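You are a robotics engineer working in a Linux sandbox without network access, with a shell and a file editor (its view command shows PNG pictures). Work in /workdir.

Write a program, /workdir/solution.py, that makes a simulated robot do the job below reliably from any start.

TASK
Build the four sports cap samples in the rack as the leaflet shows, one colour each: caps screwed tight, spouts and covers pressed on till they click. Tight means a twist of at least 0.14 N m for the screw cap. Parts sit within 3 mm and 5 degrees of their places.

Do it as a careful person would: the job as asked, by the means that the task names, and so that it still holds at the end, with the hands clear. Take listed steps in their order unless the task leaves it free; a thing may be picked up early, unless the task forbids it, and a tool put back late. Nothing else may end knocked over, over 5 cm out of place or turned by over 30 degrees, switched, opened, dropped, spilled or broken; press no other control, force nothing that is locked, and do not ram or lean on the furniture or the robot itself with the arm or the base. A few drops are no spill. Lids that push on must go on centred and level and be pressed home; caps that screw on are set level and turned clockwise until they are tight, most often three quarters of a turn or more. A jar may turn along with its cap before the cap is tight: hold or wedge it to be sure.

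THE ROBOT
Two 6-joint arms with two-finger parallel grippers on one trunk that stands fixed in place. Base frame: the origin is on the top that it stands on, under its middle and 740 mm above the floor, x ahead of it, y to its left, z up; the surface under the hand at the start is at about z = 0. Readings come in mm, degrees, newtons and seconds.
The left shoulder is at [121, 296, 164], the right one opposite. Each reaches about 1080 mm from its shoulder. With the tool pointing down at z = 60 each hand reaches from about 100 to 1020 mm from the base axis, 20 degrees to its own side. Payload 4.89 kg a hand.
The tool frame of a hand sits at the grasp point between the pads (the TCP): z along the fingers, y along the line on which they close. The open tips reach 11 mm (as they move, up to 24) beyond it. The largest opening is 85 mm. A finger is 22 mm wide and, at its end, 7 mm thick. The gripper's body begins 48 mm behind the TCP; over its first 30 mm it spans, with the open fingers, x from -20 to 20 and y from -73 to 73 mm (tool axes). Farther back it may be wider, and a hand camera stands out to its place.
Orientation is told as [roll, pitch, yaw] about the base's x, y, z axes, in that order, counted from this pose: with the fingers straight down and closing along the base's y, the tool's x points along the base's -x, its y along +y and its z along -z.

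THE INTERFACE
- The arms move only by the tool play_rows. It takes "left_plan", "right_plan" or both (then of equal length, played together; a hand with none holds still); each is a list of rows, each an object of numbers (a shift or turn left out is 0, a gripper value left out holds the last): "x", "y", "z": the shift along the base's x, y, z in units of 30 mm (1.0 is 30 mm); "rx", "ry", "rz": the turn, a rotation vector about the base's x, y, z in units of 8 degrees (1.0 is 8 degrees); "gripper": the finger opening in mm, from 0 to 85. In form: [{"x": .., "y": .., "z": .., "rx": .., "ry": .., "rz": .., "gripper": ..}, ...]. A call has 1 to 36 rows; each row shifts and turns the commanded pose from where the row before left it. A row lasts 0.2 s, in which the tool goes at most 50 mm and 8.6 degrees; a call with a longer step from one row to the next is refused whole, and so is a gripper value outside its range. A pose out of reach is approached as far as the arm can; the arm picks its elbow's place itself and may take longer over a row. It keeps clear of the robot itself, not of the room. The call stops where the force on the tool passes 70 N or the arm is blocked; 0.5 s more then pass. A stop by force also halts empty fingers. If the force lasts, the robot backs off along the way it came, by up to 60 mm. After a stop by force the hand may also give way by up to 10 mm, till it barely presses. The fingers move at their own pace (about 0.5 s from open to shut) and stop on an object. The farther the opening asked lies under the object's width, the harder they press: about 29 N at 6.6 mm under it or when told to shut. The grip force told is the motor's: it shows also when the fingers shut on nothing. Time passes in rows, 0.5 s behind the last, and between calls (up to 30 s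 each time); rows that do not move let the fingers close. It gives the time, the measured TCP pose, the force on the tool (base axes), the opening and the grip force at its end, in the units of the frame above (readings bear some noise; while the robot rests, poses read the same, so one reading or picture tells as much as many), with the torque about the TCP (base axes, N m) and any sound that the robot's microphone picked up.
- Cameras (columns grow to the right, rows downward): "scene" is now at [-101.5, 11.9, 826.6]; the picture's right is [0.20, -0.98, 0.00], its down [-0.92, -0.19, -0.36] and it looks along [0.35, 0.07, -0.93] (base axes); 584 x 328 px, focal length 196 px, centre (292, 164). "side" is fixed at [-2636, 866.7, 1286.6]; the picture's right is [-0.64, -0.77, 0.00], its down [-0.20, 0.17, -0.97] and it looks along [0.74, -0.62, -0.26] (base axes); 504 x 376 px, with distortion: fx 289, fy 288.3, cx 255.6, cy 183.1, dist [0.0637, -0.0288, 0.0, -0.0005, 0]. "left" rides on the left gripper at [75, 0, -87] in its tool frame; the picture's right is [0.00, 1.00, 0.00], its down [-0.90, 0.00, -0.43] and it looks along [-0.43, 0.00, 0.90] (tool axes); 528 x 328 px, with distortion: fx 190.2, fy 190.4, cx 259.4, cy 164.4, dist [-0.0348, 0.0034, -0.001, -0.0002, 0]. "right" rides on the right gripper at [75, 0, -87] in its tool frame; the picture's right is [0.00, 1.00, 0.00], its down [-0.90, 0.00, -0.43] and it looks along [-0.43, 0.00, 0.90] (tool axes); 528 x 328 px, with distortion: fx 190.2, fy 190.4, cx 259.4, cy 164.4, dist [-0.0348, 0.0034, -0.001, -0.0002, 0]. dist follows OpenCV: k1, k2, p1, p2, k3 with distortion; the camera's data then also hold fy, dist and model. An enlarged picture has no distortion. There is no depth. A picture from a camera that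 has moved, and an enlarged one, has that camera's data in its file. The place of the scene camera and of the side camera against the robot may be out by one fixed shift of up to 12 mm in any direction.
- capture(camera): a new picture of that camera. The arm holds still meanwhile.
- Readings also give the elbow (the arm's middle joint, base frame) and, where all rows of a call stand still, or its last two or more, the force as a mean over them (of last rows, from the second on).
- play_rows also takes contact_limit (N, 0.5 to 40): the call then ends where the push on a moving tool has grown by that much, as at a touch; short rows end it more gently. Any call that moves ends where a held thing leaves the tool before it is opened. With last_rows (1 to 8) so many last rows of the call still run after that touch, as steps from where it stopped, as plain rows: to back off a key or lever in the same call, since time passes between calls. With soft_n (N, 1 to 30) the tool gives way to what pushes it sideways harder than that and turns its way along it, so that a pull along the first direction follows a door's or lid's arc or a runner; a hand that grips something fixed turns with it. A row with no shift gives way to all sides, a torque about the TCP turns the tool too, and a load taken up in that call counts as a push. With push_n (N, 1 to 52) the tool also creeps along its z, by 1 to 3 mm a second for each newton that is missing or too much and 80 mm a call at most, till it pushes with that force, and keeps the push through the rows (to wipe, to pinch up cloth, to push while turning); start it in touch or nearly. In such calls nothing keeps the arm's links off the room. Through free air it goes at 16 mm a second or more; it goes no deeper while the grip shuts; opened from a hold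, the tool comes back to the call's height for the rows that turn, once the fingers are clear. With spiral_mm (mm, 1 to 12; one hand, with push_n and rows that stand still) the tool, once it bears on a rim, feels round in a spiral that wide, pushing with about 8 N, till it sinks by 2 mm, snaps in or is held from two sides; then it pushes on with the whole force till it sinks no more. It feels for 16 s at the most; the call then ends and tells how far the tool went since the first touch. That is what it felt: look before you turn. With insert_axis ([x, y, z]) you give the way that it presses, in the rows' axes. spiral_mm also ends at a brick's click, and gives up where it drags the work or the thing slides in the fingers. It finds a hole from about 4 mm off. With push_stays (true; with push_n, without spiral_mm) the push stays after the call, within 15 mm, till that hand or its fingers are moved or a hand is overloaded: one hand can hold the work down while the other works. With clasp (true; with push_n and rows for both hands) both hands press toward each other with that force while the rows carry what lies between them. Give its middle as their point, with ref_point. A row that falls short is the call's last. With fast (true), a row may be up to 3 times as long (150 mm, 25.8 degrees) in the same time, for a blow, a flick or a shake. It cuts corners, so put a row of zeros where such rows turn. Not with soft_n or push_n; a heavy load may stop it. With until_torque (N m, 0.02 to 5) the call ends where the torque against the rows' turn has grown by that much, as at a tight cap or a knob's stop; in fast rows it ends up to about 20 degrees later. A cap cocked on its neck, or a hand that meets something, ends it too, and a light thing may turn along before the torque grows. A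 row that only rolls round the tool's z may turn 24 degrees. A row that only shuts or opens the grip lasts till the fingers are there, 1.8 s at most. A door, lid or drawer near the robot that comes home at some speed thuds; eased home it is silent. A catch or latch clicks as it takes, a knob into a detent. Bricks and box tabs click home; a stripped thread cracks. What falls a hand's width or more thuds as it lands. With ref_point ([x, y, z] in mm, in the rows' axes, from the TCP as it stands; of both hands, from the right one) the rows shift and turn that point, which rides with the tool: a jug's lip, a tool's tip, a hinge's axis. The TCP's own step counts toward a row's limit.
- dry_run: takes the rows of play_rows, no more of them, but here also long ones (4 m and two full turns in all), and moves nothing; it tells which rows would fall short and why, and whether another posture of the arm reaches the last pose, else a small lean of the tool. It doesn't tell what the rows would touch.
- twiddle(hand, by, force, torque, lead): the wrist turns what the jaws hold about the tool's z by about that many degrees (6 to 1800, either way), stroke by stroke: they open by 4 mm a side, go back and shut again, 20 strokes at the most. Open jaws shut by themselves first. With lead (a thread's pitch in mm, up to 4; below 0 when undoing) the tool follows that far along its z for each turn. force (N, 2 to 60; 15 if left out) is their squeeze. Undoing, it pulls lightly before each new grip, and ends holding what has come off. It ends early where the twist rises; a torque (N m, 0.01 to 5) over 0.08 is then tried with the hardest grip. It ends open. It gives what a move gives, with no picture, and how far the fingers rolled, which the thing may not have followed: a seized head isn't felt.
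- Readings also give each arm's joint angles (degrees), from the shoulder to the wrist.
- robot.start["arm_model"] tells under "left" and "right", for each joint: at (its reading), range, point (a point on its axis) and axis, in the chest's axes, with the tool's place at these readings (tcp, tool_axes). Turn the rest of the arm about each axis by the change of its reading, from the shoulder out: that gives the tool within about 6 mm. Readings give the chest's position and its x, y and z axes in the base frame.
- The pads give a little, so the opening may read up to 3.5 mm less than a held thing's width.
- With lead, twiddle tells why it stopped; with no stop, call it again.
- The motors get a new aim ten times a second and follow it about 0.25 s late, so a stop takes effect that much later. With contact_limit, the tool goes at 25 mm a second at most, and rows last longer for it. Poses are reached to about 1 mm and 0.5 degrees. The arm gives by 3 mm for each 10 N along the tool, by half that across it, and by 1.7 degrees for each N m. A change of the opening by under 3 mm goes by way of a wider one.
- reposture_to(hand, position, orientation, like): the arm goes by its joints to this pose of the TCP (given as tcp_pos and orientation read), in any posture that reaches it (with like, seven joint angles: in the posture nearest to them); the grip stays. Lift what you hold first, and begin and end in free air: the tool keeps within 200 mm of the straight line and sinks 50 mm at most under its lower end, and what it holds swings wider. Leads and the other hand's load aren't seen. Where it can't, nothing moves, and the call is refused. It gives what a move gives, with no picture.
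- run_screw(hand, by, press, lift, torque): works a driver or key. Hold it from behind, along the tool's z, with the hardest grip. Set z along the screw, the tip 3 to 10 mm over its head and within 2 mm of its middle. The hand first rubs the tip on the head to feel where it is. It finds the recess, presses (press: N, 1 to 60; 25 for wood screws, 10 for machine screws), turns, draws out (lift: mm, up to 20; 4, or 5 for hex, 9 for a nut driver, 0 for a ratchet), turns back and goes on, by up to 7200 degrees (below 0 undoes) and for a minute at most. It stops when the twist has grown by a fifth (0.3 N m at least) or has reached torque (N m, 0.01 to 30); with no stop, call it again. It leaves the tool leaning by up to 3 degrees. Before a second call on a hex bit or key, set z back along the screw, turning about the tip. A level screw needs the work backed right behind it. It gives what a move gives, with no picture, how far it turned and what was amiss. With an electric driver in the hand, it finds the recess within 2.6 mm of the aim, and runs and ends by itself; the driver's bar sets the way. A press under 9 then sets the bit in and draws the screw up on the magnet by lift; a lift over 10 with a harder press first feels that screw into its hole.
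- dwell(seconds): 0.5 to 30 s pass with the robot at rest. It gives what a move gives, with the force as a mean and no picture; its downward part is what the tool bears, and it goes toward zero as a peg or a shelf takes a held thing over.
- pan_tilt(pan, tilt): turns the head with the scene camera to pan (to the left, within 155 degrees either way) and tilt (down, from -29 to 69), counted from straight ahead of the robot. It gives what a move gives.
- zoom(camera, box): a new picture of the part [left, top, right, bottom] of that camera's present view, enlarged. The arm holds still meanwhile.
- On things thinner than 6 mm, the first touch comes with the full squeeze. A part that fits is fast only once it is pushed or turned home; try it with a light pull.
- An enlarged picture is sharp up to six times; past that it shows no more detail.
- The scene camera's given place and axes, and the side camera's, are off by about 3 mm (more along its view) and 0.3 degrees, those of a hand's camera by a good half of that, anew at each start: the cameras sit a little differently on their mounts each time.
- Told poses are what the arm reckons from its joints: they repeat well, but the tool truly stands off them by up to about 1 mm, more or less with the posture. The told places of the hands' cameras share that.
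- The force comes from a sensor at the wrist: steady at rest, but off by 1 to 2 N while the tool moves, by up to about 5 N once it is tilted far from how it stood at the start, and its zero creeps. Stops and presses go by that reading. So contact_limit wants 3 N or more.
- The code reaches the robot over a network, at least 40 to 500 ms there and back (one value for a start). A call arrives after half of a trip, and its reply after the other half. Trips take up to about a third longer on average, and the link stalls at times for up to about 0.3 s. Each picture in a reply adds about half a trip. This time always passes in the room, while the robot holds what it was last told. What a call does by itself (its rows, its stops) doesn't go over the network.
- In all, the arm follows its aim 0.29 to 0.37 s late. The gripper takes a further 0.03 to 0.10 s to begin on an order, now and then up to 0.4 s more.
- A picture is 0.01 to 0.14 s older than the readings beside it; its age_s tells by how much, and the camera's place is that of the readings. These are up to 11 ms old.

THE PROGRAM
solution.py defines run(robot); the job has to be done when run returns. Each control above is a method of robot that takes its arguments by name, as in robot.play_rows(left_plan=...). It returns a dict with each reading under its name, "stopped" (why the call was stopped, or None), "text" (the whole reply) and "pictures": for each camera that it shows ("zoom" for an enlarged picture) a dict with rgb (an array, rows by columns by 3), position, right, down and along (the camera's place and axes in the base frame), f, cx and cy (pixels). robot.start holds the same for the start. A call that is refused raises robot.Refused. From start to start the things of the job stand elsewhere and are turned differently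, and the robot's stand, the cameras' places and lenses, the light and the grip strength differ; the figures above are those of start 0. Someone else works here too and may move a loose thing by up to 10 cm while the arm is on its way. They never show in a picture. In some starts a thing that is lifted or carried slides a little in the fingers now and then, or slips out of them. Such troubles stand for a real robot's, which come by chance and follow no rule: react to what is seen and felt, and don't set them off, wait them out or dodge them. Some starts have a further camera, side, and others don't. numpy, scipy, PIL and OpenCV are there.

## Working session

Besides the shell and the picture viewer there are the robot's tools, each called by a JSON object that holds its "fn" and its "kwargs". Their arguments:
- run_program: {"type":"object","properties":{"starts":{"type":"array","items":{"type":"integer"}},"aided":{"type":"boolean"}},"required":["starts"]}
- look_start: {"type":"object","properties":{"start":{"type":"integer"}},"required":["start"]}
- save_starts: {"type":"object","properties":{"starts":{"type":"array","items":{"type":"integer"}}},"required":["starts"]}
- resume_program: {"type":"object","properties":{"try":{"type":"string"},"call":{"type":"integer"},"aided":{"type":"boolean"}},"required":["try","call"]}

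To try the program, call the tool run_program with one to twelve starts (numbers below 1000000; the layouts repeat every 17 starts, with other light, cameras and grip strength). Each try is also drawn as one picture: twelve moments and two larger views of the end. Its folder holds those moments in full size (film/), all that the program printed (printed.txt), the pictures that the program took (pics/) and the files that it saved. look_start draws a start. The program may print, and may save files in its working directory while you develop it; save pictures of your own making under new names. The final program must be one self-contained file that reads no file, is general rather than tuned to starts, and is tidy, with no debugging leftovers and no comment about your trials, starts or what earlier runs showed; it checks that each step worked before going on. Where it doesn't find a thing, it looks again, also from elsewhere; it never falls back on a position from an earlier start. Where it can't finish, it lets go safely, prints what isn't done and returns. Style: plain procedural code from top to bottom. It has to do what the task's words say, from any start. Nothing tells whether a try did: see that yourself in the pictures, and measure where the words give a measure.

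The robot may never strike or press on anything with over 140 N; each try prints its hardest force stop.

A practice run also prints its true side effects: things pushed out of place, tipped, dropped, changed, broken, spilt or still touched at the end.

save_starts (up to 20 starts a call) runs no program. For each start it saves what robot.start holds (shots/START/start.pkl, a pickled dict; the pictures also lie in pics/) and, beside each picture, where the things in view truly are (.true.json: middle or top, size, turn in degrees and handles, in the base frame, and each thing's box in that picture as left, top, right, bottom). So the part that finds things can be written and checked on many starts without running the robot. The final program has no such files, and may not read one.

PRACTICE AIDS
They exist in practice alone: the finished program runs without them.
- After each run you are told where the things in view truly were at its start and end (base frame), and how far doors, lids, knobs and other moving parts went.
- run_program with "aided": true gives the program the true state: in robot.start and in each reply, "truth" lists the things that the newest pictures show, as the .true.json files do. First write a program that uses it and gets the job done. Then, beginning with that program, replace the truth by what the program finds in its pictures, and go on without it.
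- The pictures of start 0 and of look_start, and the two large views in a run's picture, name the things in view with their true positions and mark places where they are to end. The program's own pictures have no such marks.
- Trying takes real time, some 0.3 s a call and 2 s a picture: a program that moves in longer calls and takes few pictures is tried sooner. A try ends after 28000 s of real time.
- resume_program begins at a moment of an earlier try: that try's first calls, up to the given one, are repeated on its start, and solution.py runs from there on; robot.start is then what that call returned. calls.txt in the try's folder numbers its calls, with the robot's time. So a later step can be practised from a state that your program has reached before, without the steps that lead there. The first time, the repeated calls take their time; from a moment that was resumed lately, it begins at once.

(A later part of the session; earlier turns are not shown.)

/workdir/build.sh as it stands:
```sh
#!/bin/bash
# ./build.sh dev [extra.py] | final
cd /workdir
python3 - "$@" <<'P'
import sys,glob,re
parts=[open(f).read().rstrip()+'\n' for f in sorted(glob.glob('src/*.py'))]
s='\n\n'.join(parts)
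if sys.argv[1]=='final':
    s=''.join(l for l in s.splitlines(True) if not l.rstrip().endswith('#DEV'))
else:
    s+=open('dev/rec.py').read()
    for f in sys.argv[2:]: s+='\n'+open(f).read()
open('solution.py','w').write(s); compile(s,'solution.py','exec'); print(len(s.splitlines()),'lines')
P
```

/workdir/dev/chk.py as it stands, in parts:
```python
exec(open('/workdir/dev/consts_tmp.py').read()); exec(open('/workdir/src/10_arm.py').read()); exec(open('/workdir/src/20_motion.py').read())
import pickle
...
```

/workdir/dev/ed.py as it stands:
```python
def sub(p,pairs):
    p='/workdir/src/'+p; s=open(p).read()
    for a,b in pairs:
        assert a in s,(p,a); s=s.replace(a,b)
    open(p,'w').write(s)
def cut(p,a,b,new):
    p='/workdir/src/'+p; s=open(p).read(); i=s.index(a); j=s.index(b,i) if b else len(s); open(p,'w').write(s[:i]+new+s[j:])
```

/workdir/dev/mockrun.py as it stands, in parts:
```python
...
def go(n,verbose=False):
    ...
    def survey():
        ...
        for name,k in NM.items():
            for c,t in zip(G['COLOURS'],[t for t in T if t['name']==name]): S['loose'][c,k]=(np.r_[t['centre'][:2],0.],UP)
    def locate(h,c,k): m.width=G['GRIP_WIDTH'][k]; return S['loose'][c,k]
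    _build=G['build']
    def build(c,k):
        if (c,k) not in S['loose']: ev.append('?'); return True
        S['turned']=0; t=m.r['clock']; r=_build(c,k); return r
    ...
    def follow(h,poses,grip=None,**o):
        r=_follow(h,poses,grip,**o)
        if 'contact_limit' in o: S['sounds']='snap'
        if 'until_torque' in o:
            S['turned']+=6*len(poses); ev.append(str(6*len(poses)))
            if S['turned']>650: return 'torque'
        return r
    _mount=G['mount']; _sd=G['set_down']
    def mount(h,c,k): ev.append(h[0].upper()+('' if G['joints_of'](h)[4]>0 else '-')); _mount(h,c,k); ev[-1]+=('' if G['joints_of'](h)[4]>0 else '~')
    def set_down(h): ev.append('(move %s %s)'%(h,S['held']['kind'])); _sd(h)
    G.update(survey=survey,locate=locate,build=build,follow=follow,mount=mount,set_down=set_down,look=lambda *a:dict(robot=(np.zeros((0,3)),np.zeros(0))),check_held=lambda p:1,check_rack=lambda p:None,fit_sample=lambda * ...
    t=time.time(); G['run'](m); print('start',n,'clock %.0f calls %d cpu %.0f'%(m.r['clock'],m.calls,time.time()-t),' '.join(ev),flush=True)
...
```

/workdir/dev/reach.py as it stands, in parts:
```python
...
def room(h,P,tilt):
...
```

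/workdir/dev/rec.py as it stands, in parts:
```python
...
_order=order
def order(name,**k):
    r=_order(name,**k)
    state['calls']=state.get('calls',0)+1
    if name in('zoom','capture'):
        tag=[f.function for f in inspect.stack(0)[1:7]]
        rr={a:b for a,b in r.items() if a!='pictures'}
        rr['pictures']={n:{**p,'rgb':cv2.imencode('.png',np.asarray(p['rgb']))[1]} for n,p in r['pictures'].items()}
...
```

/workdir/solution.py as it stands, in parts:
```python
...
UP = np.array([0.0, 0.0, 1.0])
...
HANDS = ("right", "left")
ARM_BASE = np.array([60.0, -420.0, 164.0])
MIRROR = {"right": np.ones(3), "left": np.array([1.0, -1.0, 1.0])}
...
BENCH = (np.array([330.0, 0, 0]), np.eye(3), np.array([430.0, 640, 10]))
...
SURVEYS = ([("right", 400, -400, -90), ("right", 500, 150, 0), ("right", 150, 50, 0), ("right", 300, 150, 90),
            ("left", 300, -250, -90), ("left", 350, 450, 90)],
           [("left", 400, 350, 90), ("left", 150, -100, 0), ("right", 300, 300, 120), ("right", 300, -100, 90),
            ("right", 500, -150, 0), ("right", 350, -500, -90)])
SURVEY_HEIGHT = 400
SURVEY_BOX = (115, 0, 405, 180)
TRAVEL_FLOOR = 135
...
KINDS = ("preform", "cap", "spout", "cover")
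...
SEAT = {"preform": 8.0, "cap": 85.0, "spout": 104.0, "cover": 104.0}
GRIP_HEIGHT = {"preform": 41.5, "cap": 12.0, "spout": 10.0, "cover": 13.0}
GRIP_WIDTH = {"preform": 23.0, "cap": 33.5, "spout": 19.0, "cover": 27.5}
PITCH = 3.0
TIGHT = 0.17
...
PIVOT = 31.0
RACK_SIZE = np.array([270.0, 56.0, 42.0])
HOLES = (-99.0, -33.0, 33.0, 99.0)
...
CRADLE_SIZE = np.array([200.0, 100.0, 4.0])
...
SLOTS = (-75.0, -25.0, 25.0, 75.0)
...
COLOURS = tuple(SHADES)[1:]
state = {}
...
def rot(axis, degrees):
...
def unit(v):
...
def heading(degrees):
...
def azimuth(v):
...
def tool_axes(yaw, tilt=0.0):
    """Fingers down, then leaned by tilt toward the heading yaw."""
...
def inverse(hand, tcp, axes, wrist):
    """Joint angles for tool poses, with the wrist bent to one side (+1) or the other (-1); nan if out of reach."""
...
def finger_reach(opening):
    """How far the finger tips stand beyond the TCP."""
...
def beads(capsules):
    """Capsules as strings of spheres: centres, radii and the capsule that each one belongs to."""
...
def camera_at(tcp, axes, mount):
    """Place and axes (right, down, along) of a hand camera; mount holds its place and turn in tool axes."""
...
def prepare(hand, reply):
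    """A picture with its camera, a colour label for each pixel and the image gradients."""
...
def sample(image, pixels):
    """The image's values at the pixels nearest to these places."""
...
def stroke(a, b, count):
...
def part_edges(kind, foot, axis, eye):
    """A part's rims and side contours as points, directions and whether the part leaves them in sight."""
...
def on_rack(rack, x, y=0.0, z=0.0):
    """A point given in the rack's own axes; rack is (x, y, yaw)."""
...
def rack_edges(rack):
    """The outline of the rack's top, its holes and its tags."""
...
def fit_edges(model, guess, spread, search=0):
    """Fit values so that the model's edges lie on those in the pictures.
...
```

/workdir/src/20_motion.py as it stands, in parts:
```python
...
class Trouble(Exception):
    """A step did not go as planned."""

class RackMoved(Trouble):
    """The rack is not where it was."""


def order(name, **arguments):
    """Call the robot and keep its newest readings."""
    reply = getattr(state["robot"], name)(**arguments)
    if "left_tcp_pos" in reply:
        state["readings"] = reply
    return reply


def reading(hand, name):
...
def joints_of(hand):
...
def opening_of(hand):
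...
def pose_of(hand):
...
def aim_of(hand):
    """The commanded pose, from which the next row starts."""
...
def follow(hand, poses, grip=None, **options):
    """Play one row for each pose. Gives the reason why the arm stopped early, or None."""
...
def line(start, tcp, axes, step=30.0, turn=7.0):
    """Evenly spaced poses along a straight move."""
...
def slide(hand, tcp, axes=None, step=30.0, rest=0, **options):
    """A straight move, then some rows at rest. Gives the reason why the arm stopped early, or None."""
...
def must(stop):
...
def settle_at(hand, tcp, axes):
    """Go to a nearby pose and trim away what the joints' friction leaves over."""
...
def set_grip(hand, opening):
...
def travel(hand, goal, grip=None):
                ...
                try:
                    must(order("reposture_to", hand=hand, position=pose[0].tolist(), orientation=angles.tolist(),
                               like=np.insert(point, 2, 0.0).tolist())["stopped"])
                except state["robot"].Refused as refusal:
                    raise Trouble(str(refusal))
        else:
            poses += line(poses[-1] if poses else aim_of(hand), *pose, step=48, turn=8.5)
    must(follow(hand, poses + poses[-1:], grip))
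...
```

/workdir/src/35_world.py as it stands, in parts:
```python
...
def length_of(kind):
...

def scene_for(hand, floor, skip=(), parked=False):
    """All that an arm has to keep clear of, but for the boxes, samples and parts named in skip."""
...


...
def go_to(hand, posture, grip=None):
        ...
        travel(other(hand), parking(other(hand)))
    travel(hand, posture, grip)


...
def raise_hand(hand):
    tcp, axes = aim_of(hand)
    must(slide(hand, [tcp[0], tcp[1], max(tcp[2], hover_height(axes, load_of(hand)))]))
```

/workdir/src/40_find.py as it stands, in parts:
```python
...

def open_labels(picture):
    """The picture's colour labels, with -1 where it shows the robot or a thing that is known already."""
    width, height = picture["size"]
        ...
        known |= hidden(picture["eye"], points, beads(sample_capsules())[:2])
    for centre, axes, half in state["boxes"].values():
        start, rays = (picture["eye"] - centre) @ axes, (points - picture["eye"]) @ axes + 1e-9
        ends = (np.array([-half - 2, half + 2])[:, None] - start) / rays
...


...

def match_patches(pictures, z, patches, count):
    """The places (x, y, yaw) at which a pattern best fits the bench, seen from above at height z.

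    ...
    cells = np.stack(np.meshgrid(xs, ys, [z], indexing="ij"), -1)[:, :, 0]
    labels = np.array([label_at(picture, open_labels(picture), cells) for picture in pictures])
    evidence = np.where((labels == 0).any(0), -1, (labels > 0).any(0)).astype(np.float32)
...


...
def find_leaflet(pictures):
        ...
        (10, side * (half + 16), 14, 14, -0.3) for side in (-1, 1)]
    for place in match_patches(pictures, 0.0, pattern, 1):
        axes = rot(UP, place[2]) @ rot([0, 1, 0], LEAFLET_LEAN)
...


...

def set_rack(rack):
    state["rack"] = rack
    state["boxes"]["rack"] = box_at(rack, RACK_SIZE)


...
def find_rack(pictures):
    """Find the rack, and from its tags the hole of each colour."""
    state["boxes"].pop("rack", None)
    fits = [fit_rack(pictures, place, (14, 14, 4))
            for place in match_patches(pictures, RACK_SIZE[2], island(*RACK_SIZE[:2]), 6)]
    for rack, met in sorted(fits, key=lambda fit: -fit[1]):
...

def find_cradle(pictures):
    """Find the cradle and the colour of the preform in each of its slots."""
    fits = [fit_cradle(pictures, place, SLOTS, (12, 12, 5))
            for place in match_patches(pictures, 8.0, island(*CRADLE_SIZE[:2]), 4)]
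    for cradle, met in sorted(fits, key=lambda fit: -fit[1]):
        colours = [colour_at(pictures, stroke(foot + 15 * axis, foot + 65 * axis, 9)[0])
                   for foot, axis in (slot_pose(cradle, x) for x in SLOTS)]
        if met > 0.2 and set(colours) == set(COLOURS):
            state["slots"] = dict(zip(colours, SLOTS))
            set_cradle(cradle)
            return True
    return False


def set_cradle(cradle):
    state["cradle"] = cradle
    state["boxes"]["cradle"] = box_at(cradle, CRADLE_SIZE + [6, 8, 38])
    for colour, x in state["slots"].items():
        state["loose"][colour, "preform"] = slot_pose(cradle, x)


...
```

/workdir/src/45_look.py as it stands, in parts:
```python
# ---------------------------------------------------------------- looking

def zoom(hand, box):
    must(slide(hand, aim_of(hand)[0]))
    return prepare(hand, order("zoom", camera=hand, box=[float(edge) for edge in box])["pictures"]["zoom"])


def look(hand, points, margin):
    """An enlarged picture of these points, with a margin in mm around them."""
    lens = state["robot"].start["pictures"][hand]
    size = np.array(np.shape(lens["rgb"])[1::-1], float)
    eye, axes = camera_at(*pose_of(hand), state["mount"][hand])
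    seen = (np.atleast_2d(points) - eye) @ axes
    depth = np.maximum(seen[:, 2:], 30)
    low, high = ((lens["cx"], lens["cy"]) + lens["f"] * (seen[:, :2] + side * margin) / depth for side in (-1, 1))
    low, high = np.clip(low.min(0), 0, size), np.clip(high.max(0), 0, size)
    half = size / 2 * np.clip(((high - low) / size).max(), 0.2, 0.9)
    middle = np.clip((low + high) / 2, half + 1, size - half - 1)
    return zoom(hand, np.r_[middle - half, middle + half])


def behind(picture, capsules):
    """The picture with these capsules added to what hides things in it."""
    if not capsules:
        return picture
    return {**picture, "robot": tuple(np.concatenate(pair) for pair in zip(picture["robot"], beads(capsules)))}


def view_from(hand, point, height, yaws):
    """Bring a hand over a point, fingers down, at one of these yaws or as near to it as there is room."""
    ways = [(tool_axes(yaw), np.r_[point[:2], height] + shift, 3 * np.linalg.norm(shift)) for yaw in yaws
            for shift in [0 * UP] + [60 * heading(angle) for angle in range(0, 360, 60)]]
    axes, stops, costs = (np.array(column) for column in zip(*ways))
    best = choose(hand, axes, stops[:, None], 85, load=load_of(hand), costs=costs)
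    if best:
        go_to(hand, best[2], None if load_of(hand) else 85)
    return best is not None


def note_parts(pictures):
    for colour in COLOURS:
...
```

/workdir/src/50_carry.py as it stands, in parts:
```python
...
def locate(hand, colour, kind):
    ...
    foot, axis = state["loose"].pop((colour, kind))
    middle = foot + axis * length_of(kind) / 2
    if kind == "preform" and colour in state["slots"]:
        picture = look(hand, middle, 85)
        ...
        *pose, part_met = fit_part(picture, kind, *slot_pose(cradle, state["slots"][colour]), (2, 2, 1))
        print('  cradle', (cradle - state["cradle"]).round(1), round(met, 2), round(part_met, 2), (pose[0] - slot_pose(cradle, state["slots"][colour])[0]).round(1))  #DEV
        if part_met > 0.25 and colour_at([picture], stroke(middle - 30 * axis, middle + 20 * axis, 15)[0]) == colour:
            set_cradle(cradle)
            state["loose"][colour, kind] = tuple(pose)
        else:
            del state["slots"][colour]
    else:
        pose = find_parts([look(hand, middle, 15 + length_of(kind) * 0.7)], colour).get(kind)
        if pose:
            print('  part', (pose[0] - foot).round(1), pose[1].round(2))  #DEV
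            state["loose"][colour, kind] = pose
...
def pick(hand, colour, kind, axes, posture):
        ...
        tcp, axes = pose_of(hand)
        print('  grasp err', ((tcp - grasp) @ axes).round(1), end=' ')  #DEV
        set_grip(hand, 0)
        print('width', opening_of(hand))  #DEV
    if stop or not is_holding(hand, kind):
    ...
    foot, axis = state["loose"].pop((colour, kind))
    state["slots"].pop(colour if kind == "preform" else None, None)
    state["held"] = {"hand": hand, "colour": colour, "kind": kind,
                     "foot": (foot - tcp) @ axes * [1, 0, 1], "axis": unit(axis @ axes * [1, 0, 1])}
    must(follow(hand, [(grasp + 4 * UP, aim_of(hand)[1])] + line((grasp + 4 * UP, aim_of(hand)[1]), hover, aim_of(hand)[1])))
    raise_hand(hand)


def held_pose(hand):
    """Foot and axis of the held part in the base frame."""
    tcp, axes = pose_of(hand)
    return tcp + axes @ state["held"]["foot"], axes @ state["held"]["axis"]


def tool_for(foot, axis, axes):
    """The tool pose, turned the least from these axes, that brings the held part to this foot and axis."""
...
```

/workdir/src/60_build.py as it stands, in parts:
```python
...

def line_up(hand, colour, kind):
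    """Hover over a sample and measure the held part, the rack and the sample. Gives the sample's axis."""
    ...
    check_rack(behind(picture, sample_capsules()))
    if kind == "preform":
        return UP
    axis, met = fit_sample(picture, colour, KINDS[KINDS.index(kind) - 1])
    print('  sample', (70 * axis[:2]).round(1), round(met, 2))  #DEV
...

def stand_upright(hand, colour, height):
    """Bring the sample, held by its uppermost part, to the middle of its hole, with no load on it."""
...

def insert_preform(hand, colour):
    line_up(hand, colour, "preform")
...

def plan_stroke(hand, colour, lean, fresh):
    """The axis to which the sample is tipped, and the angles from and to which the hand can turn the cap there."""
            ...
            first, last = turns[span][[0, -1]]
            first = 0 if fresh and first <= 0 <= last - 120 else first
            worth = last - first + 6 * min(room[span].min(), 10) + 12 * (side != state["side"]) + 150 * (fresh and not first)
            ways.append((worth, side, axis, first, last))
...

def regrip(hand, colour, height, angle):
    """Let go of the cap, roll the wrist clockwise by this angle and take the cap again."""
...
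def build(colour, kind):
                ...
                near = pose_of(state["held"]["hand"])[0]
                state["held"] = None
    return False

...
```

```bash
cd /workdir && cp -r src dev/src_027 && cd dev && python3 - <<'E'
from ed import *
sub('20_motion.py',[('''class RackMoved(Trouble):
    """The rack is not where it was."""


''',''),
('''    reply = getattr(state["robot"], name)(**arguments)
''','''    try:
        reply = getattr(state["robot"], name)(**arguments)
    except state["robot"].Refused as refusal:
        raise Trouble(str(refusal))
'''),
('''                try:
                    must(order("reposture_to", hand=hand, position=pose[0].tolist(), orientation=angles.tolist(),
                               like=np.insert(point, 2, 0.0).tolist())["stopped"])
                except state["robot"].Refused as refusal:
                    raise Trouble(str(refusal))
''','''                must(order("reposture_to", hand=hand, position=pose[0].tolist(), orientation=angles.tolist(),
                           like=np.insert(point, 2, 0.0).tolist())["stopped"])
''')])
sub('35_world.py',[('''    travel(hand, posture, grip)
''','''    travel(hand, posture, None if load_of(hand) else grip)
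'''),
('''    must(slide(hand, [tcp[0], tcp[1], max(tcp[2], hover_height(axes, load_of(hand)))]))''',
'''    height = hover_height(axes, load_of(hand))
    if tcp[2] < height - 2:
        must(slide(hand, [tcp[0], tcp[1], height]))'''),
('''def scene_for(''','''def held_pose():
    """Foot and axis of the held part in the base frame."""
    tcp, axes = pose_of(state["held"]["hand"])
    return tcp + axes @ state["held"]["foot"], axes @ state["held"]["axis"]


def scene_for(''')])
sub('40_find.py',[('''def open_labels(picture):
    """The picture's colour labels, with -1 where it shows the robot or a thing that is known already."""''',
'''def open_labels(picture, sought=None):
    """The picture's colour labels, with -1 where it shows the robot or a known thing other than the sought one."""'''),
('''    for centre, axes, half in state["boxes"].values():
''','''    for centre, axes, half in (box for name, box in state["boxes"].items() if name != sought):
'''),
('def match_patches(pictures, z, patches, count):','def match_patches(pictures, sought, z, patches, count):'),
('open_labels(picture), cells','open_labels(picture, sought), cells'),
('match_patches(pictures, 0.0, pattern, 1)','match_patches(pictures, "leaflet", 0.0, pattern, 1)'),
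('''    state["boxes"].pop("rack", None)
''',''),
('match_patches(pictures, RACK_SIZE[2],','match_patches(pictures, "rack", RACK_SIZE[2],'),
('''            set_rack(rack)
            return True
    return False
''','''            set_rack(rack)
            return
''')])
cut('40_find.py','def find_cradle','def set_cradle','''def find_cradle(pictures):
    """Find the cradle and the colour of the preform in each of its slots."""
    slots = list(state["slots"].values()) or SLOTS
    fits = [fit_cradle(pictures, place, slots, (12, 12, 5))
            for place in match_patches(pictures, "cradle", 8.0, island(*CRADLE_SIZE[:2]), 4)]
    for cradle, met in sorted(fits, key=lambda fit: -fit[1]):
        found = {}
        # An empty slot looks grey too, so of two slots with one colour that with the clearer outline counts.
        for x in sorted(slots, key=lambda x: fit_cradle(pictures, cradle, [x], (1, 1, 0.5))[1]):
            foot, axis = slot_pose(cradle, x)
            colour = colour_at(pictures, stroke(foot + 15 * axis, foot + 65 * axis, 9)[0])
            if colour in (state["slots"] or COLOURS):
                found[colour] = x
        if met > 0.2 and len(found) > len(slots) / 2:
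            state["slots"] = found
            set_cradle(cradle)
            return


''')
open('/workdir/src/45_look.py','w').write('''# ---------------------------------------------------------------- looking

def zoom(hand, box):
    must(slide(hand, aim_of(hand)[0]))
    return prepare(hand, order("zoom", camera=hand, box=[float(edge) for edge in box])["pictures"]["zoom"])


def look(hand, points, margin):
    """An enlarged picture of these points, with a margin in mm around them."""
    lens = state["robot"].start["pictures"][hand]
    size = np.array(np.shape(lens["rgb"])[1::-1], float)
    eye, axes = camera_at(*pose_of(hand), state["mount"][hand])
    seen = (np.atleast_2d(points) - eye) @ axes
    depth = np.maximum(seen[:, 2:], 30)
    low, high = ((lens["cx"], lens["cy"]) + lens["f"] * (seen[:, :2] + side * margin) / depth for side in (-1, 1))
    low, high = np.clip(low.min(0), 0, size), np.clip(high.max(0), 0, size)
    half = size / 2 * np.clip(((high - low) / size).max(), 0.2, 0.9)
    middle = np.clip((low + high) / 2, half + 1, size - half - 1)
    return zoom(hand, np.r_[middle - half, middle + half])


def behind(picture, capsules=()):
    """The picture with the held part and these capsules added to what hides things in it."""
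    capsules = list(capsules) + (part_capsules(state["held"]["kind"], *held_pose()) if state["held"] else [])
    if not capsules:
        return picture
    return {**picture, "robot": tuple(np.concatenate(pair) for pair in zip(picture["robot"], beads(capsules)))}


def view_from(hand, point, height, yaws):
    """Bring a hand over a point, fingers down, at one of these yaws or as near to it as there is room."""
    ways = [(tool_axes(yaw), np.r_[point[:2], height] + shift, 3 * np.linalg.norm(shift)) for yaw in yaws
            for shift in [0 * UP] + [60 * heading(angle) for angle in range(0, 360, 60)]]
    axes, stops, costs = (np.array(column) for column in zip(*ways))
    best = choose(hand, axes, stops[:, None], 85, load=load_of(hand), costs=costs)
    if best:
        go_to(hand, best[2], 85)
    return best is not None


def view_with_any_hand(point, height, turn):
    """Bring a hand over a point, turned by about this much from how it stands. Gives the hand, or None."""
    for hand in sorted(HANDS, key=is_parked):
        if view_from(hand, point, height, azimuth(-pose_of(hand)[1][:, 0]) + turn + np.arange(-90, 91, 30)):
            return hand
    return None


def note_parts(pictures):
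    for colour in COLOURS:
        for kind, pose in find_parts(pictures, colour).items():
            if (colour, kind) not in state["built"]:
                state["loose"][colour, kind] = pose
                if kind == "preform":
                    state["slots"].pop(colour, None)


def missing_parts():
    held = state["held"] and (state["held"]["colour"], state["held"]["kind"])
    return [(colour, kind) for kind in KINDS for colour in COLOURS
            if (colour, kind) not in [*state["loose"], *state["built"], held]]


def survey():
    """Look over the whole bench, and once more from other places if something is still missing."""
    pictures = []
    for places in SURVEYS:
        for hand, x, y, yaw in places:
            posture = inverse(hand, [x, y, SURVEY_HEIGHT], tool_axes(yaw), 1)[0]
            if can_swing_to(hand, posture[0]):
                go_to(hand, posture, 85)
                pictures.append(behind(zoom(hand, SURVEY_BOX)))
        find_leaflet(pictures)
        find_rack(pictures)
        if state["slots"] or "cradle" not in state["boxes"]:
            find_cradle(pictures)
        note_parts(pictures)
        if len(state["boxes"]) == 3 and not missing_parts():
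            break
    if "rack" not in state["boxes"] or "leaflet" not in state["boxes"]:
        raise Trouble("the rack or the leaflet is not to be seen")
    state["floor"] = TRAVEL_FLOOR


def lose_rack():
    del state["boxes"]["rack"]
    raise Trouble("the rack is not where it was")


def calibrate(hand):
    """Fit the camera's seat on the hand together with the rack's place, from views at different turns."""
    pictures = []
    for turn in (90, 180, 270, 0):
        centre = on_rack(state["rack"], 0, 0, RACK_SIZE[2])
        if len(pictures) < 3 and view_from(hand, centre, 220, state["rack"][2] + turn + np.array([-15, 0, 15])):
            pictures.append(behind(look(hand, centre, 100), sample_capsules()))

    def model(values):
        seats = [dict(zip(("eye", "axes"), camera_at(*picture["tool"], values[3:]))) for picture in pictures]
        return [({**picture, **seat}, *rack_edges(values[:3])) for picture, seat in zip(pictures, seats)]

    values = np.r_[state["rack"], state["mount"][hand]]
    for search in (3, 0, 0) if len(pictures) > 1 else ():
        values, met = fit_edges(model, values, (7, 7, 2, 2, 2, 3, 0.3, 0.3, 0.3), search)
        if met < 0.55 and not search:
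            lose_rack()
    print('calibrate', hand, len(pictures), (values[3:] - state["mount"][hand]).round(2))  #DEV
    set_rack(values[:3])
    state["mount"][hand] = values[3:]
    state["calibrated"].add(hand)


def check_rack(picture):
    """Follow the rack's small shifts."""
    rack, met = fit_rack([behind(picture, sample_capsules())], state["rack"], (6, 6, 2))
    print('  rack', (rack - state["rack"]).round(1), round(met, 2), end='')  #DEV
    if met < 0.4:
        lose_rack()
    set_rack(rack)


def fit_sample(picture, colour, kind, rise=0.5):
    """A sample's axis and the height of its uppermost part's foot, or None if that part is not of this kind."""
    pivot, picture = hole_of(colour, PIVOT), behind(picture)

    def model(values):
        axis = unit(np.r_[values[:2], 70.0])
        foot = pivot + (SEAT[kind] + values[2] - PIVOT) * axis
        points, directions, visible = part_edges(kind, foot, axis, picture["eye"])
        return [(picture, points, directions, visible & (points[:, 2] > 70))]

    values, met = fit_edges(model, np.zeros(3), (5.5, 5.5, rise), 2 if rise < 2 else 3)
    print('  sample', values.round(1), round(met, 2), end='')  #DEV
    return (unit(np.r_[values[:2], 70.0]), SEAT[kind] + values[2]) if met > 0.53 else None


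def see_sample(hand, colour, kind):
    picture = look(hand, [hole_of(colour, RACK_SIZE[2]), hole_of(colour, SEAT[kind] + length_of(kind))], 35)
    check_rack(picture)
    return fit_sample(picture, colour, kind, 5)


def check_held(picture):
    """Measure how the part sits in the fingers. Gives how far it has slid, or None if it cannot be made out."""
    held, (tcp, axes) = state["held"], picture["tool"]
    height = GRIP_HEIGHT[held["kind"]]

    def pose(values):
        axis = rot([0, 1, 0], values[2]) @ held["axis"]
        return held["foot"] + [values[0], values[3], values[1]] + height * (held["axis"] - axis), axis

    def model(values):
        foot, axis = pose(values)
        return [(picture, *part_edges(held["kind"], tcp + axes @ foot, axes @ axis, picture["eye"]))]

    def worth(fit):
        return fit[1] - 0.015 * np.linalg.norm(fit[0][:3])

    fits = [fit_edges(model, np.zeros(4), (1, 1, 1, 0.5), search) for search in (0, 3)]
    if max(map(worth, fits)) < (0.62 if held["kind"] == "preform" else 0.72):
        fits += [fit_edges(model, (x, z, turn, 0), (2.5, 2.5, 4, 0.5), 3)
                 for x in (-5, 0, 5) for z in (-5, 0, 5) for turn in (-8, 0, 8)]
    values, met = max(fits, key=worth)
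    print('  held', values.round(1), round(met, 2), len(fits), end='')  #DEV
    if met < 0.45:
        return None
    held["foot"], held["axis"] = pose(values)
    return np.linalg.norm(values[:3])
''')
sub('50_carry.py',[('''def held_pose(hand):
    """Foot and axis of the held part in the base frame."""
    tcp, axes = pose_of(hand)
    return tcp + axes @ state["held"]["foot"], axes @ state["held"]["axis"]


''',''),
('''            state["loose"][colour, kind] = tuple(pose)
        else:
            del state["slots"][colour]
''','''            state["loose"][colour, kind] = tuple(pose)
'''),
('''    middle = foot + axis * length_of(kind) / 2
    if kind''','''    middle = state["last_seen"] = foot + axis * length_of(kind) / 2
    if kind'''),
("(pose[0] - slot_pose(cradle, state[\"slots\"][colour])[0]).round(1))","end='')"),
("pose[1].round(2))  #DEV","round(pose[1][2], 1), end='')  #DEV"),
("        print('  grasp err', ((tcp - grasp) @ axes).round(1), end=' ')  #DEV\n",""),
("print('width', opening_of(hand))","print('  width', opening_of(hand), end='')"),
('''    state["slots"].pop(colour if kind == "preform" else None, None)
''','''    if kind == "preform":
        state["slots"].pop(colour, None)
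'''),
('''    must(follow(hand, [(grasp + 4 * UP, aim_of(hand)[1])] + line((grasp + 4 * UP, aim_of(hand)[1]), hover, aim_of(hand)[1])))
''','''    lifted = grasp + 4 * UP, aim_of(hand)[1]
    must(follow(hand, [lifted] + line(lifted, hover, lifted[1])))
'''),
('''    state["held"] = None
    set_grip''','''    state["last_seen"], state["held"] = held_pose()[0], None
    set_grip''')])
cut('60_build.py','def line_up','def stand_upright','''def bring_to(hand, colour, axis, height):
    """From above, bring the held part's foot to this height on the sample's axis."""
    tcp, axes = tool_for(hole_of(colour, PIVOT) + (height - PIVOT) * axis, axis, aim_of(hand)[1])
    must(slide(hand, [tcp[0], tcp[1], aim_of(hand)[0][2]], axes))
    must(slide(hand, tcp + 8 * axis))
    settle_at(hand, tcp, axes)


def sink(hand, axis, height, force):
    """Lower the held part's foot along the axis to this height, or till it meets this force. Gives its height."""
    stop = slide(hand, aim_of(hand)[0] + (height - held_pose()[0][2]) * axis, step=1.2, rest=1, contact_limit=force)
    print('  foot', held_pose()[0][2].round(1), (stop or '')[:8], reading(hand, 'ft_force'), state["sounds"], end='')  #DEV
    if not is_holding(hand, state["held"]["kind"]):
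        raise Trouble("it slipped out of the fingers")
    return held_pose()[0][2]


''')
cut('60_build.py','def insert_preform','def plan_stroke','''def press_on(hand, colour, kind, axis):
    """Press a spout or a cover on till it clicks."""
    state["sounds"] = ""
    height = sink(hand, axis, SEAT[kind] - 5, 16)
    if "snap" not in state["sounds"] and height < SEAT[kind] + 5:
        height = sink(hand, axis, SEAT[kind] - 9, 25)
    if "snap" not in state["sounds"] and height > SEAT[kind] + 0.7:
        raise Trouble("it did not click")
    stand_upright(hand, colour, height + 0.5)


''')
sub('60_build.py',[('def plan_stroke(hand, colour, lean, fresh):','def plan_stroke(hand, colour, lean):'),
('0 if fresh and first','0 if first'),('150 * (fresh and not first)','150 * (first == 0)')])
cut('60_build.py','def regrip',None,'''def expect_part(hand, colour, kind):
    """Count a part as held where the open fingers would take it from above."""
    foot = np.array([0, 0, finger_reach(GRIP_WIDTH[kind]) + 3])
    state["held"] = {"hand": hand, "colour": colour, "kind": kind, "foot": foot, "axis": -UP}


def close_on(hand, kind):
    set_grip(hand, 0)
    if not is_holding(hand, kind):
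        let_go(hand, kind)
        raise Trouble("the fingers did not get it")


def regrip(hand, colour, height, angle):
    """Let go of the cap, roll the wrist clockwise by this angle and take the cap again."""
    set_grip(hand, GRIP_WIDTH["cap"] + 9)
    expect_part(hand, colour, "cap")
    tcp, axes = tool_for(hole_of(colour, height), UP, aim_of(hand)[1])
    poses = [(tcp, rot(UP, -turn) @ axes) for turn in np.linspace(0, angle, int(abs(angle) / 20) + 2)]
    must(follow(hand, line(aim_of(hand), tcp, axes) + poses + poses[-1:]))
    close_on(hand, "cap")


def turn_cap(hand, colour, height, axis, angle):
    """Turn the cap with the sample tipped hard against its hole, so that the preform cannot spin along.

    Gives whether the twist rose to the limit, and the height of the cap's foot.
    """
    pivot = hole_of(colour, PIVOT)
    axes = tool_for(pivot, axis, aim_of(hand)[1])[1]

    def pose(turn):
        pressed = height - min(PITCH * turn / 360, max(height - SEAT["cap"], 0)) - 2.4
        return tool_for(pivot + (pressed - PIVOT) * axis, axis, rot(axis, -turn) @ axes)

    must(slide(hand, *pose(0), step=2.5, rest=1))
    print('\\n  wedge', reading(hand, 'ft_force'), angle, 'j6', joints_of(hand)[5], end=' ')  #DEV
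    stop = follow(hand, [pose(turn) for turn in np.arange(0, angle + 1, 6)], until_torque=TIGHT)
    height = PIVOT + np.linalg.norm(held_pose()[0] - pivot)
    print('->', reading(hand, 'ft_force'), 'j6', joints_of(hand)[5], 'h', round(height, 1), (stop or '')[30:60], end='')  #DEV
    stand_upright(hand, colour, height)
    return "torque" in (stop or ""), height


def screw_on(hand, colour, height):
    """Turn the cap stroke by stroke, till it is right down and has twice in a row resisted the full twist."""
    resisted = 0
    for count in range(9):
        axis, first, last = plan_stroke(hand, colour, 6 + 0.3 * max(count - 2, 0))
        if first:
            height = max(height, SEAT["cap"])
            regrip(hand, colour, height, first)
        risen, height = turn_cap(hand, colour, height, axis, last - first)
        resisted = resisted + 1 if risen and height < SEAT["cap"] + 1.5 else 0
        if resisted == 2:
            return
    raise Trouble("it did not get tight")


def fasten(hand, colour, kind, axis):
    """Put the held part home from just over its seat, let go and see that it is there."""
    if kind == "preform":
        if sink(hand, axis, mounting_foot(colour, kind)[2], 16) > RACK_SIZE[2] - 13:
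            raise Trouble("it did not enter the hole")
    elif kind == "cap":
        height = sink(hand, axis, SEAT[kind] - 2, 9)
        if height > SEAT[kind] + 8:
            raise Trouble("it did not go over the neck")
        try:
            screw_on(hand, colour, height)
        except Trouble:
            if state["held"]:
                let_go(hand, kind)
            raise
    else:
        press_on(hand, colour, kind, axis)
    let_go(hand, kind)
    seen = see_sample(hand, colour, kind)
    if not seen or abs(seen[1] - SEAT[kind]) > 2.5 or (kind == KINDS[-1] and seen[0][2] < np.cos(np.radians(1.6))):
        raise Trouble("it is not seen upright on its seat")
    state["built"].append((colour, kind))


def mount(hand, colour, kind):
    """Hover over the sample, measure the held part, the rack and the sample, and put the part on."""
    plan = plan_mount(hand, colour, kind, (state["held"]["foot"], state["held"]["axis"]))
    if not plan:
        set_down(hand)
        raise Trouble("there is no room to mount it as it is held")
    go_to(hand, plan[1])
    foot, axis = held_pose()
    picture = look(hand, [foot, foot + length_of(kind) * axis, hole_of(colour, RACK_SIZE[2])], 24)
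    slid = check_held(picture)
    if slid is None:
        set_down(hand)
    if slid is None or slid > 4:
        raise Trouble("it has slid in the fingers")
    check_rack(picture)
    if kind == "preform":
        axis, top = UP, RACK_SIZE[2] + 2
    else:
        below = KINDS[KINDS.index(kind) - 1]
        seen = fit_sample(picture, colour, below)
        if not seen:
            raise Trouble("the sample is not to be seen")
        axis, top = seen[0], SEAT[below] + length_of(below)
    bring_to(hand, colour, axis, top + 3)
    fasten(hand, colour, kind, axis)


def retake(colour, kind):
    """If a part is on its sample but not known to be fast, take it there and fasten it. Gives whether it is there."""
    hand = view_with_any_hand(hole_of(colour, 0), 185, 120)
    if hand and hand not in state["calibrated"]:
        calibrate(hand)
        return retake(colour, kind)
    seen = hand and see_sample(hand, colour, kind)
    if seen and kind == "preform":
        state["built"].append((colour, kind))
    elif seen:
        expect_part(hand, colour, kind)
        plan = plan_mount(hand, colour, kind, (state["held"]["foot"], -UP))
        if not plan:
            raise Trouble("there is no room to take it again")
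        set_grip(hand, GRIP_WIDTH[kind] + 14)
        go_to(hand, plan[1])
        bring_to(hand, colour, *seen)
        close_on(hand, kind)
        fasten(hand, colour, kind, seen[0])
    return bool(seen)


def fetch(colour, kind):
    """Take a part so that it can be mounted, or else move it to where that will be possible."""
    pose = state["loose"][colour, kind]
    way = plan_step(colour, kind, pose)
    if way:
        if way[1] not in state["calibrated"]:
            calibrate(way[1])
        pick(way[1], colour, kind, *way[2:])
        return
    ways = [(plan[0], hand, *plan[1:]) for hand in HANDS for plan in [plan_pick(hand, colour, kind, pose, 140)] if plan]
    if not ways:
        raise Trouble("no hand can reach it")
    _, hand, axes, posture = min(ways, key=lambda way: way[0])
    pick(hand, colour, kind, axes, posture)
    set_down(hand)


def search(colour, kind):
    """Look for a part where it was last, then over the whole bench, then closely at one patch after another."""
    near = state["last_seen"]
    if np.hypot(*(near - hole_of(colour, 0))[:2]) < 60 and retake(colour, kind):
        return
    patches = sorted((np.array([x, y, 0.0]) for x in (120, 330, 540) for y in range(-440, 441, 220)),
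                     key=lambda patch: np.linalg.norm(patch - near))
    for i, point in enumerate([near * [1, 1, 0]] * 2 + patches):
        if i == 2:
            survey()
        if (colour, kind) in state["loose"]:
            return
        hand = view_with_any_hand(point, 300, 180 * (i == 1))
        if hand:
            note_parts([look(hand, point, 170)])
    if (colour, kind) not in state["loose"]:
        raise Trouble("it is not to be found")


def recover():
    """After a trouble: note whether the part is still held, and bring both hands up."""
    state["aim"].clear()
    held = state["held"]
    if held and not is_holding(held["hand"], held["kind"]):
        state["last_seen"], state["held"] = held_pose()[0], None
    for hand in HANDS:
        raise_hand(hand)


def attempt(name, step, *arguments):
    """Do one step. Gives whether it went without trouble."""
    try:
        if state["troubled"]:
            recover()
        step(*arguments)
        state["troubled"] = False
    except Trouble as trouble:
        print()  #DEV
        print(f"{name}: {trouble}")
        state["troubled"] = True
    return not state["troubled"]


def next_step(colour, kind):
    """Do what the present state asks for to bring this part nearer to its seat."""
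    held = state["held"]
    if "rack" not in state["boxes"] or state["floor"] > TRAVEL_FLOOR:
        survey()
    elif held and (held["colour"], held["kind"]) != (colour, kind):
        set_down(held["hand"])
    elif held:
        mount(held["hand"], colour, kind)
    elif (colour, kind) in state["loose"]:
        fetch(colour, kind)
    else:
        search(colour, kind)


def lateness(colour, kind):
    """Within a step the easy parts go first, but the inner preforms before the outer ones, which would be in
    their way, and a sample that would hem in a shoulder goes last."""
    way = (colour, kind) in state["loose"] and plan_step(colour, kind, state["loose"][colour, kind])
    outer = kind == "preform" and abs(state["holes"][colour]) == max(HOLES)
    hemming = any(np.hypot(*(hole_of(colour, 0) - ARM_BASE * MIRROR[hand])[:2]) < 225 for hand in HANDS)
    return (way[0] if way else 1000) + 2000 * outer + 2000 * hemming


def build(colour, kind):
    """Get one part onto its sample. After any trouble, go on from what is seen and felt."""
    print('\\n==', colour, kind, state["readings"]["clock"], end='')  #DEV
    state["note"] = colour, kind  #DEV
    troubles = 0
    for _ in range(30):
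        troubles += not attempt(f"{colour} {kind}", next_step, colour, kind)
        if (colour, kind) in state["built"] or troubles == 9:
            return


def begin():
    for hand in HANDS:
        must(slide(hand, np.r_[pose_of(hand)[0][:2], 380], step=45))
    survey()


def finish():
    """Put down what is still held and take both arms away."""
    if state["held"]:
        set_down(state["held"]["hand"])
    for hand in HANDS:
        if not is_parked(hand):
            travel(hand, parking(hand))


def run(robot):
    state.update(robot=robot, readings=robot.start, aim={}, sounds="", floor=280, mount={}, calibrated=set(),
                 boxes={}, loose={}, slots={}, built=[], held=None, side=1, last_seen=BENCH[0], troubled=False)
    for hand in HANDS:
        (tcp, axes), lens = pose_of(hand), robot.start["pictures"][hand]
        turn = Rotation.from_matrix(axes.T @ np.array([lens["right"], lens["down"], lens["along"]]).T)
        state["mount"][hand] = np.r_[(lens["position"] - tcp) @ axes, turn.as_rotvec(degrees=True)]

    colours = list(COLOURS) if any(attempt("survey", begin) for _ in range(3)) else []
    print('missing', missing_parts(), end='')  #DEV
    for kind in KINDS:
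        waiting = list(colours)
        while waiting:
            colour = min(waiting, key=lambda name: lateness(name, kind))
            waiting.remove(colour)
            build(colour, kind)
        colours = [colour for colour in colours if (colour, kind) in state["built"]]
    any(attempt("clearing the hands", finish) for _ in range(3))

    left_over = [f"{colour} {kind}" for colour in COLOURS for kind in KINDS if (colour, kind) not in state["built"]]
    print()  #DEV
    print("Not done: " + ", ".join(left_over) if left_over else "All four samples are built.")
''')
E
cd /workdir && ./build.sh dev && python3 -m pyflakes solution.py 2>/dev/null | head
cd dev && python3 - <<'E'
s=open('mockrun.py').read()
s=s.replace("def mount(h,c,k): ev.append(h[0].upper()+('' if G['joints_of'](h)[4]>0 else '-')); _mount(h,c,k)","def mount(h,c,k): ev.append(h[0].upper()+('' if G['joints_of'](h)[4]>0 else '-')); _mount(h,c,k)")
s=s.replace("S['loose'][c,k]=(np.r_[t['centre'][:2],0.],UP)\n","S['loose'][c,k]=(np.r_[t['centre'][:2],0.],UP)\n        S['floor']=135\n")
s=s.replace("fit_sample=lambda *a:(UP,1)","fit_sample=lambda p,c,k,*a:(UP,G['SEAT'][k])")
s=s.replace("if (c,k) not in S['loose']: ev.append('?'); return True","if (c,k) not in S['loose']: ev.append('?'); S['built'].append((c,k)); return True")
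s=s.replace("if S['turned']>650: return 'torque'","if S['turned']>650: S['aim'][h]=None; return 'torque'")
s=s.replace("""        r=_follow(h,poses,grip,**o)
""","""        if 'until_torque' in o and S['turned']+6*len(poses)>650: poses=poses[:max(2,(650-S['turned'])//6+1)]
        if 'contact_limit' in o and S['held'] and S['held']['kind']=='cap' and len(poses)>14: poses=poses[:-6]
        r=_follow(h,poses,grip,**o)
""")
open('mockrun.py','w').write(s)
E
export OMP_NUM_THREADS=1 OPENBLAS_NUM_THREADS=1; (timeout 500 python3 mockrun.py 0 4 > /tmp/a.txt 2>&1 &) ; timeout 500 python3 mockrun.py 11 14; sleep 5; cat /tmp/a.txt
```

```text
1694 lines
All four samples are built.
start 11 clock 735 calls 306 cpu 11 L L L L L 342 312 12 L 336 318 12 L 336 318 12 (move left cap) R 270 276 108 12 R ? ? (move right spout) R R R R R
All four samples are built.
start 14 clock 753 calls 328 cpu 13 L L L L L 336 318 12 L 336 318 12 L 336 318 12 L 336 318 12 L L L (move left spout) L L L L (move left cover) L
All four samples are built.
start 0 clock 762 calls 338 cpu 14 L L L L L 336 318 12 L 336 318 12 L 156 156 156 156 30 12 L 48 126 126 126 126 102 12 L L L L L L R R
All four samples are built.
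start 4 clock 651 calls 284 cpu 11 L L L L L 336 318 12 L 342 312 12 L 336 318 12 L 336 318 12 L L (move left spout) L ? L L L ?
```

```bash
cd /workdir && python3 - <<'E'
s=open('build.sh').read()
s=s.replace("    s+=open('dev/rec.py').read()","    s=''.join(l.replace('print(','dprint(') if l.rstrip().endswith('#DEV') else l for l in s.splitlines(True))\n    s+=open('dev/rec.py').read()")
open('build.sh','w').write(s)
s=open('dev/rec.py').read()
s=s.replace("LOG=[]\n","""LOG=[]
import builtins
DEVF=open('dev.txt','w')
def dprint(*a,**k): builtins.print(*a,**k,file=DEVF,flush=True)
def print(*a,**k):
    dprint('!! call',state.get('calls'),*a,**k); builtins.print(*[str(x)[:900 if 'Traceback' in str(x) else 110] for x in a],**k)
""")
s=s.replace("    r=_order(name,**k)\n    state['calls']=state.get('calls',0)+1\n","    state['calls']=state.get('calls',0)+1\n    r=_order(name,**k)\n    if r.get('heard') and 'snap' not in str(r['heard']): dprint('  HEARD',r['heard'],'call',state['calls'])\n")
open('dev/rec.py','w').write(s)
E
./build.sh dev
```

```text
1700 lines
```

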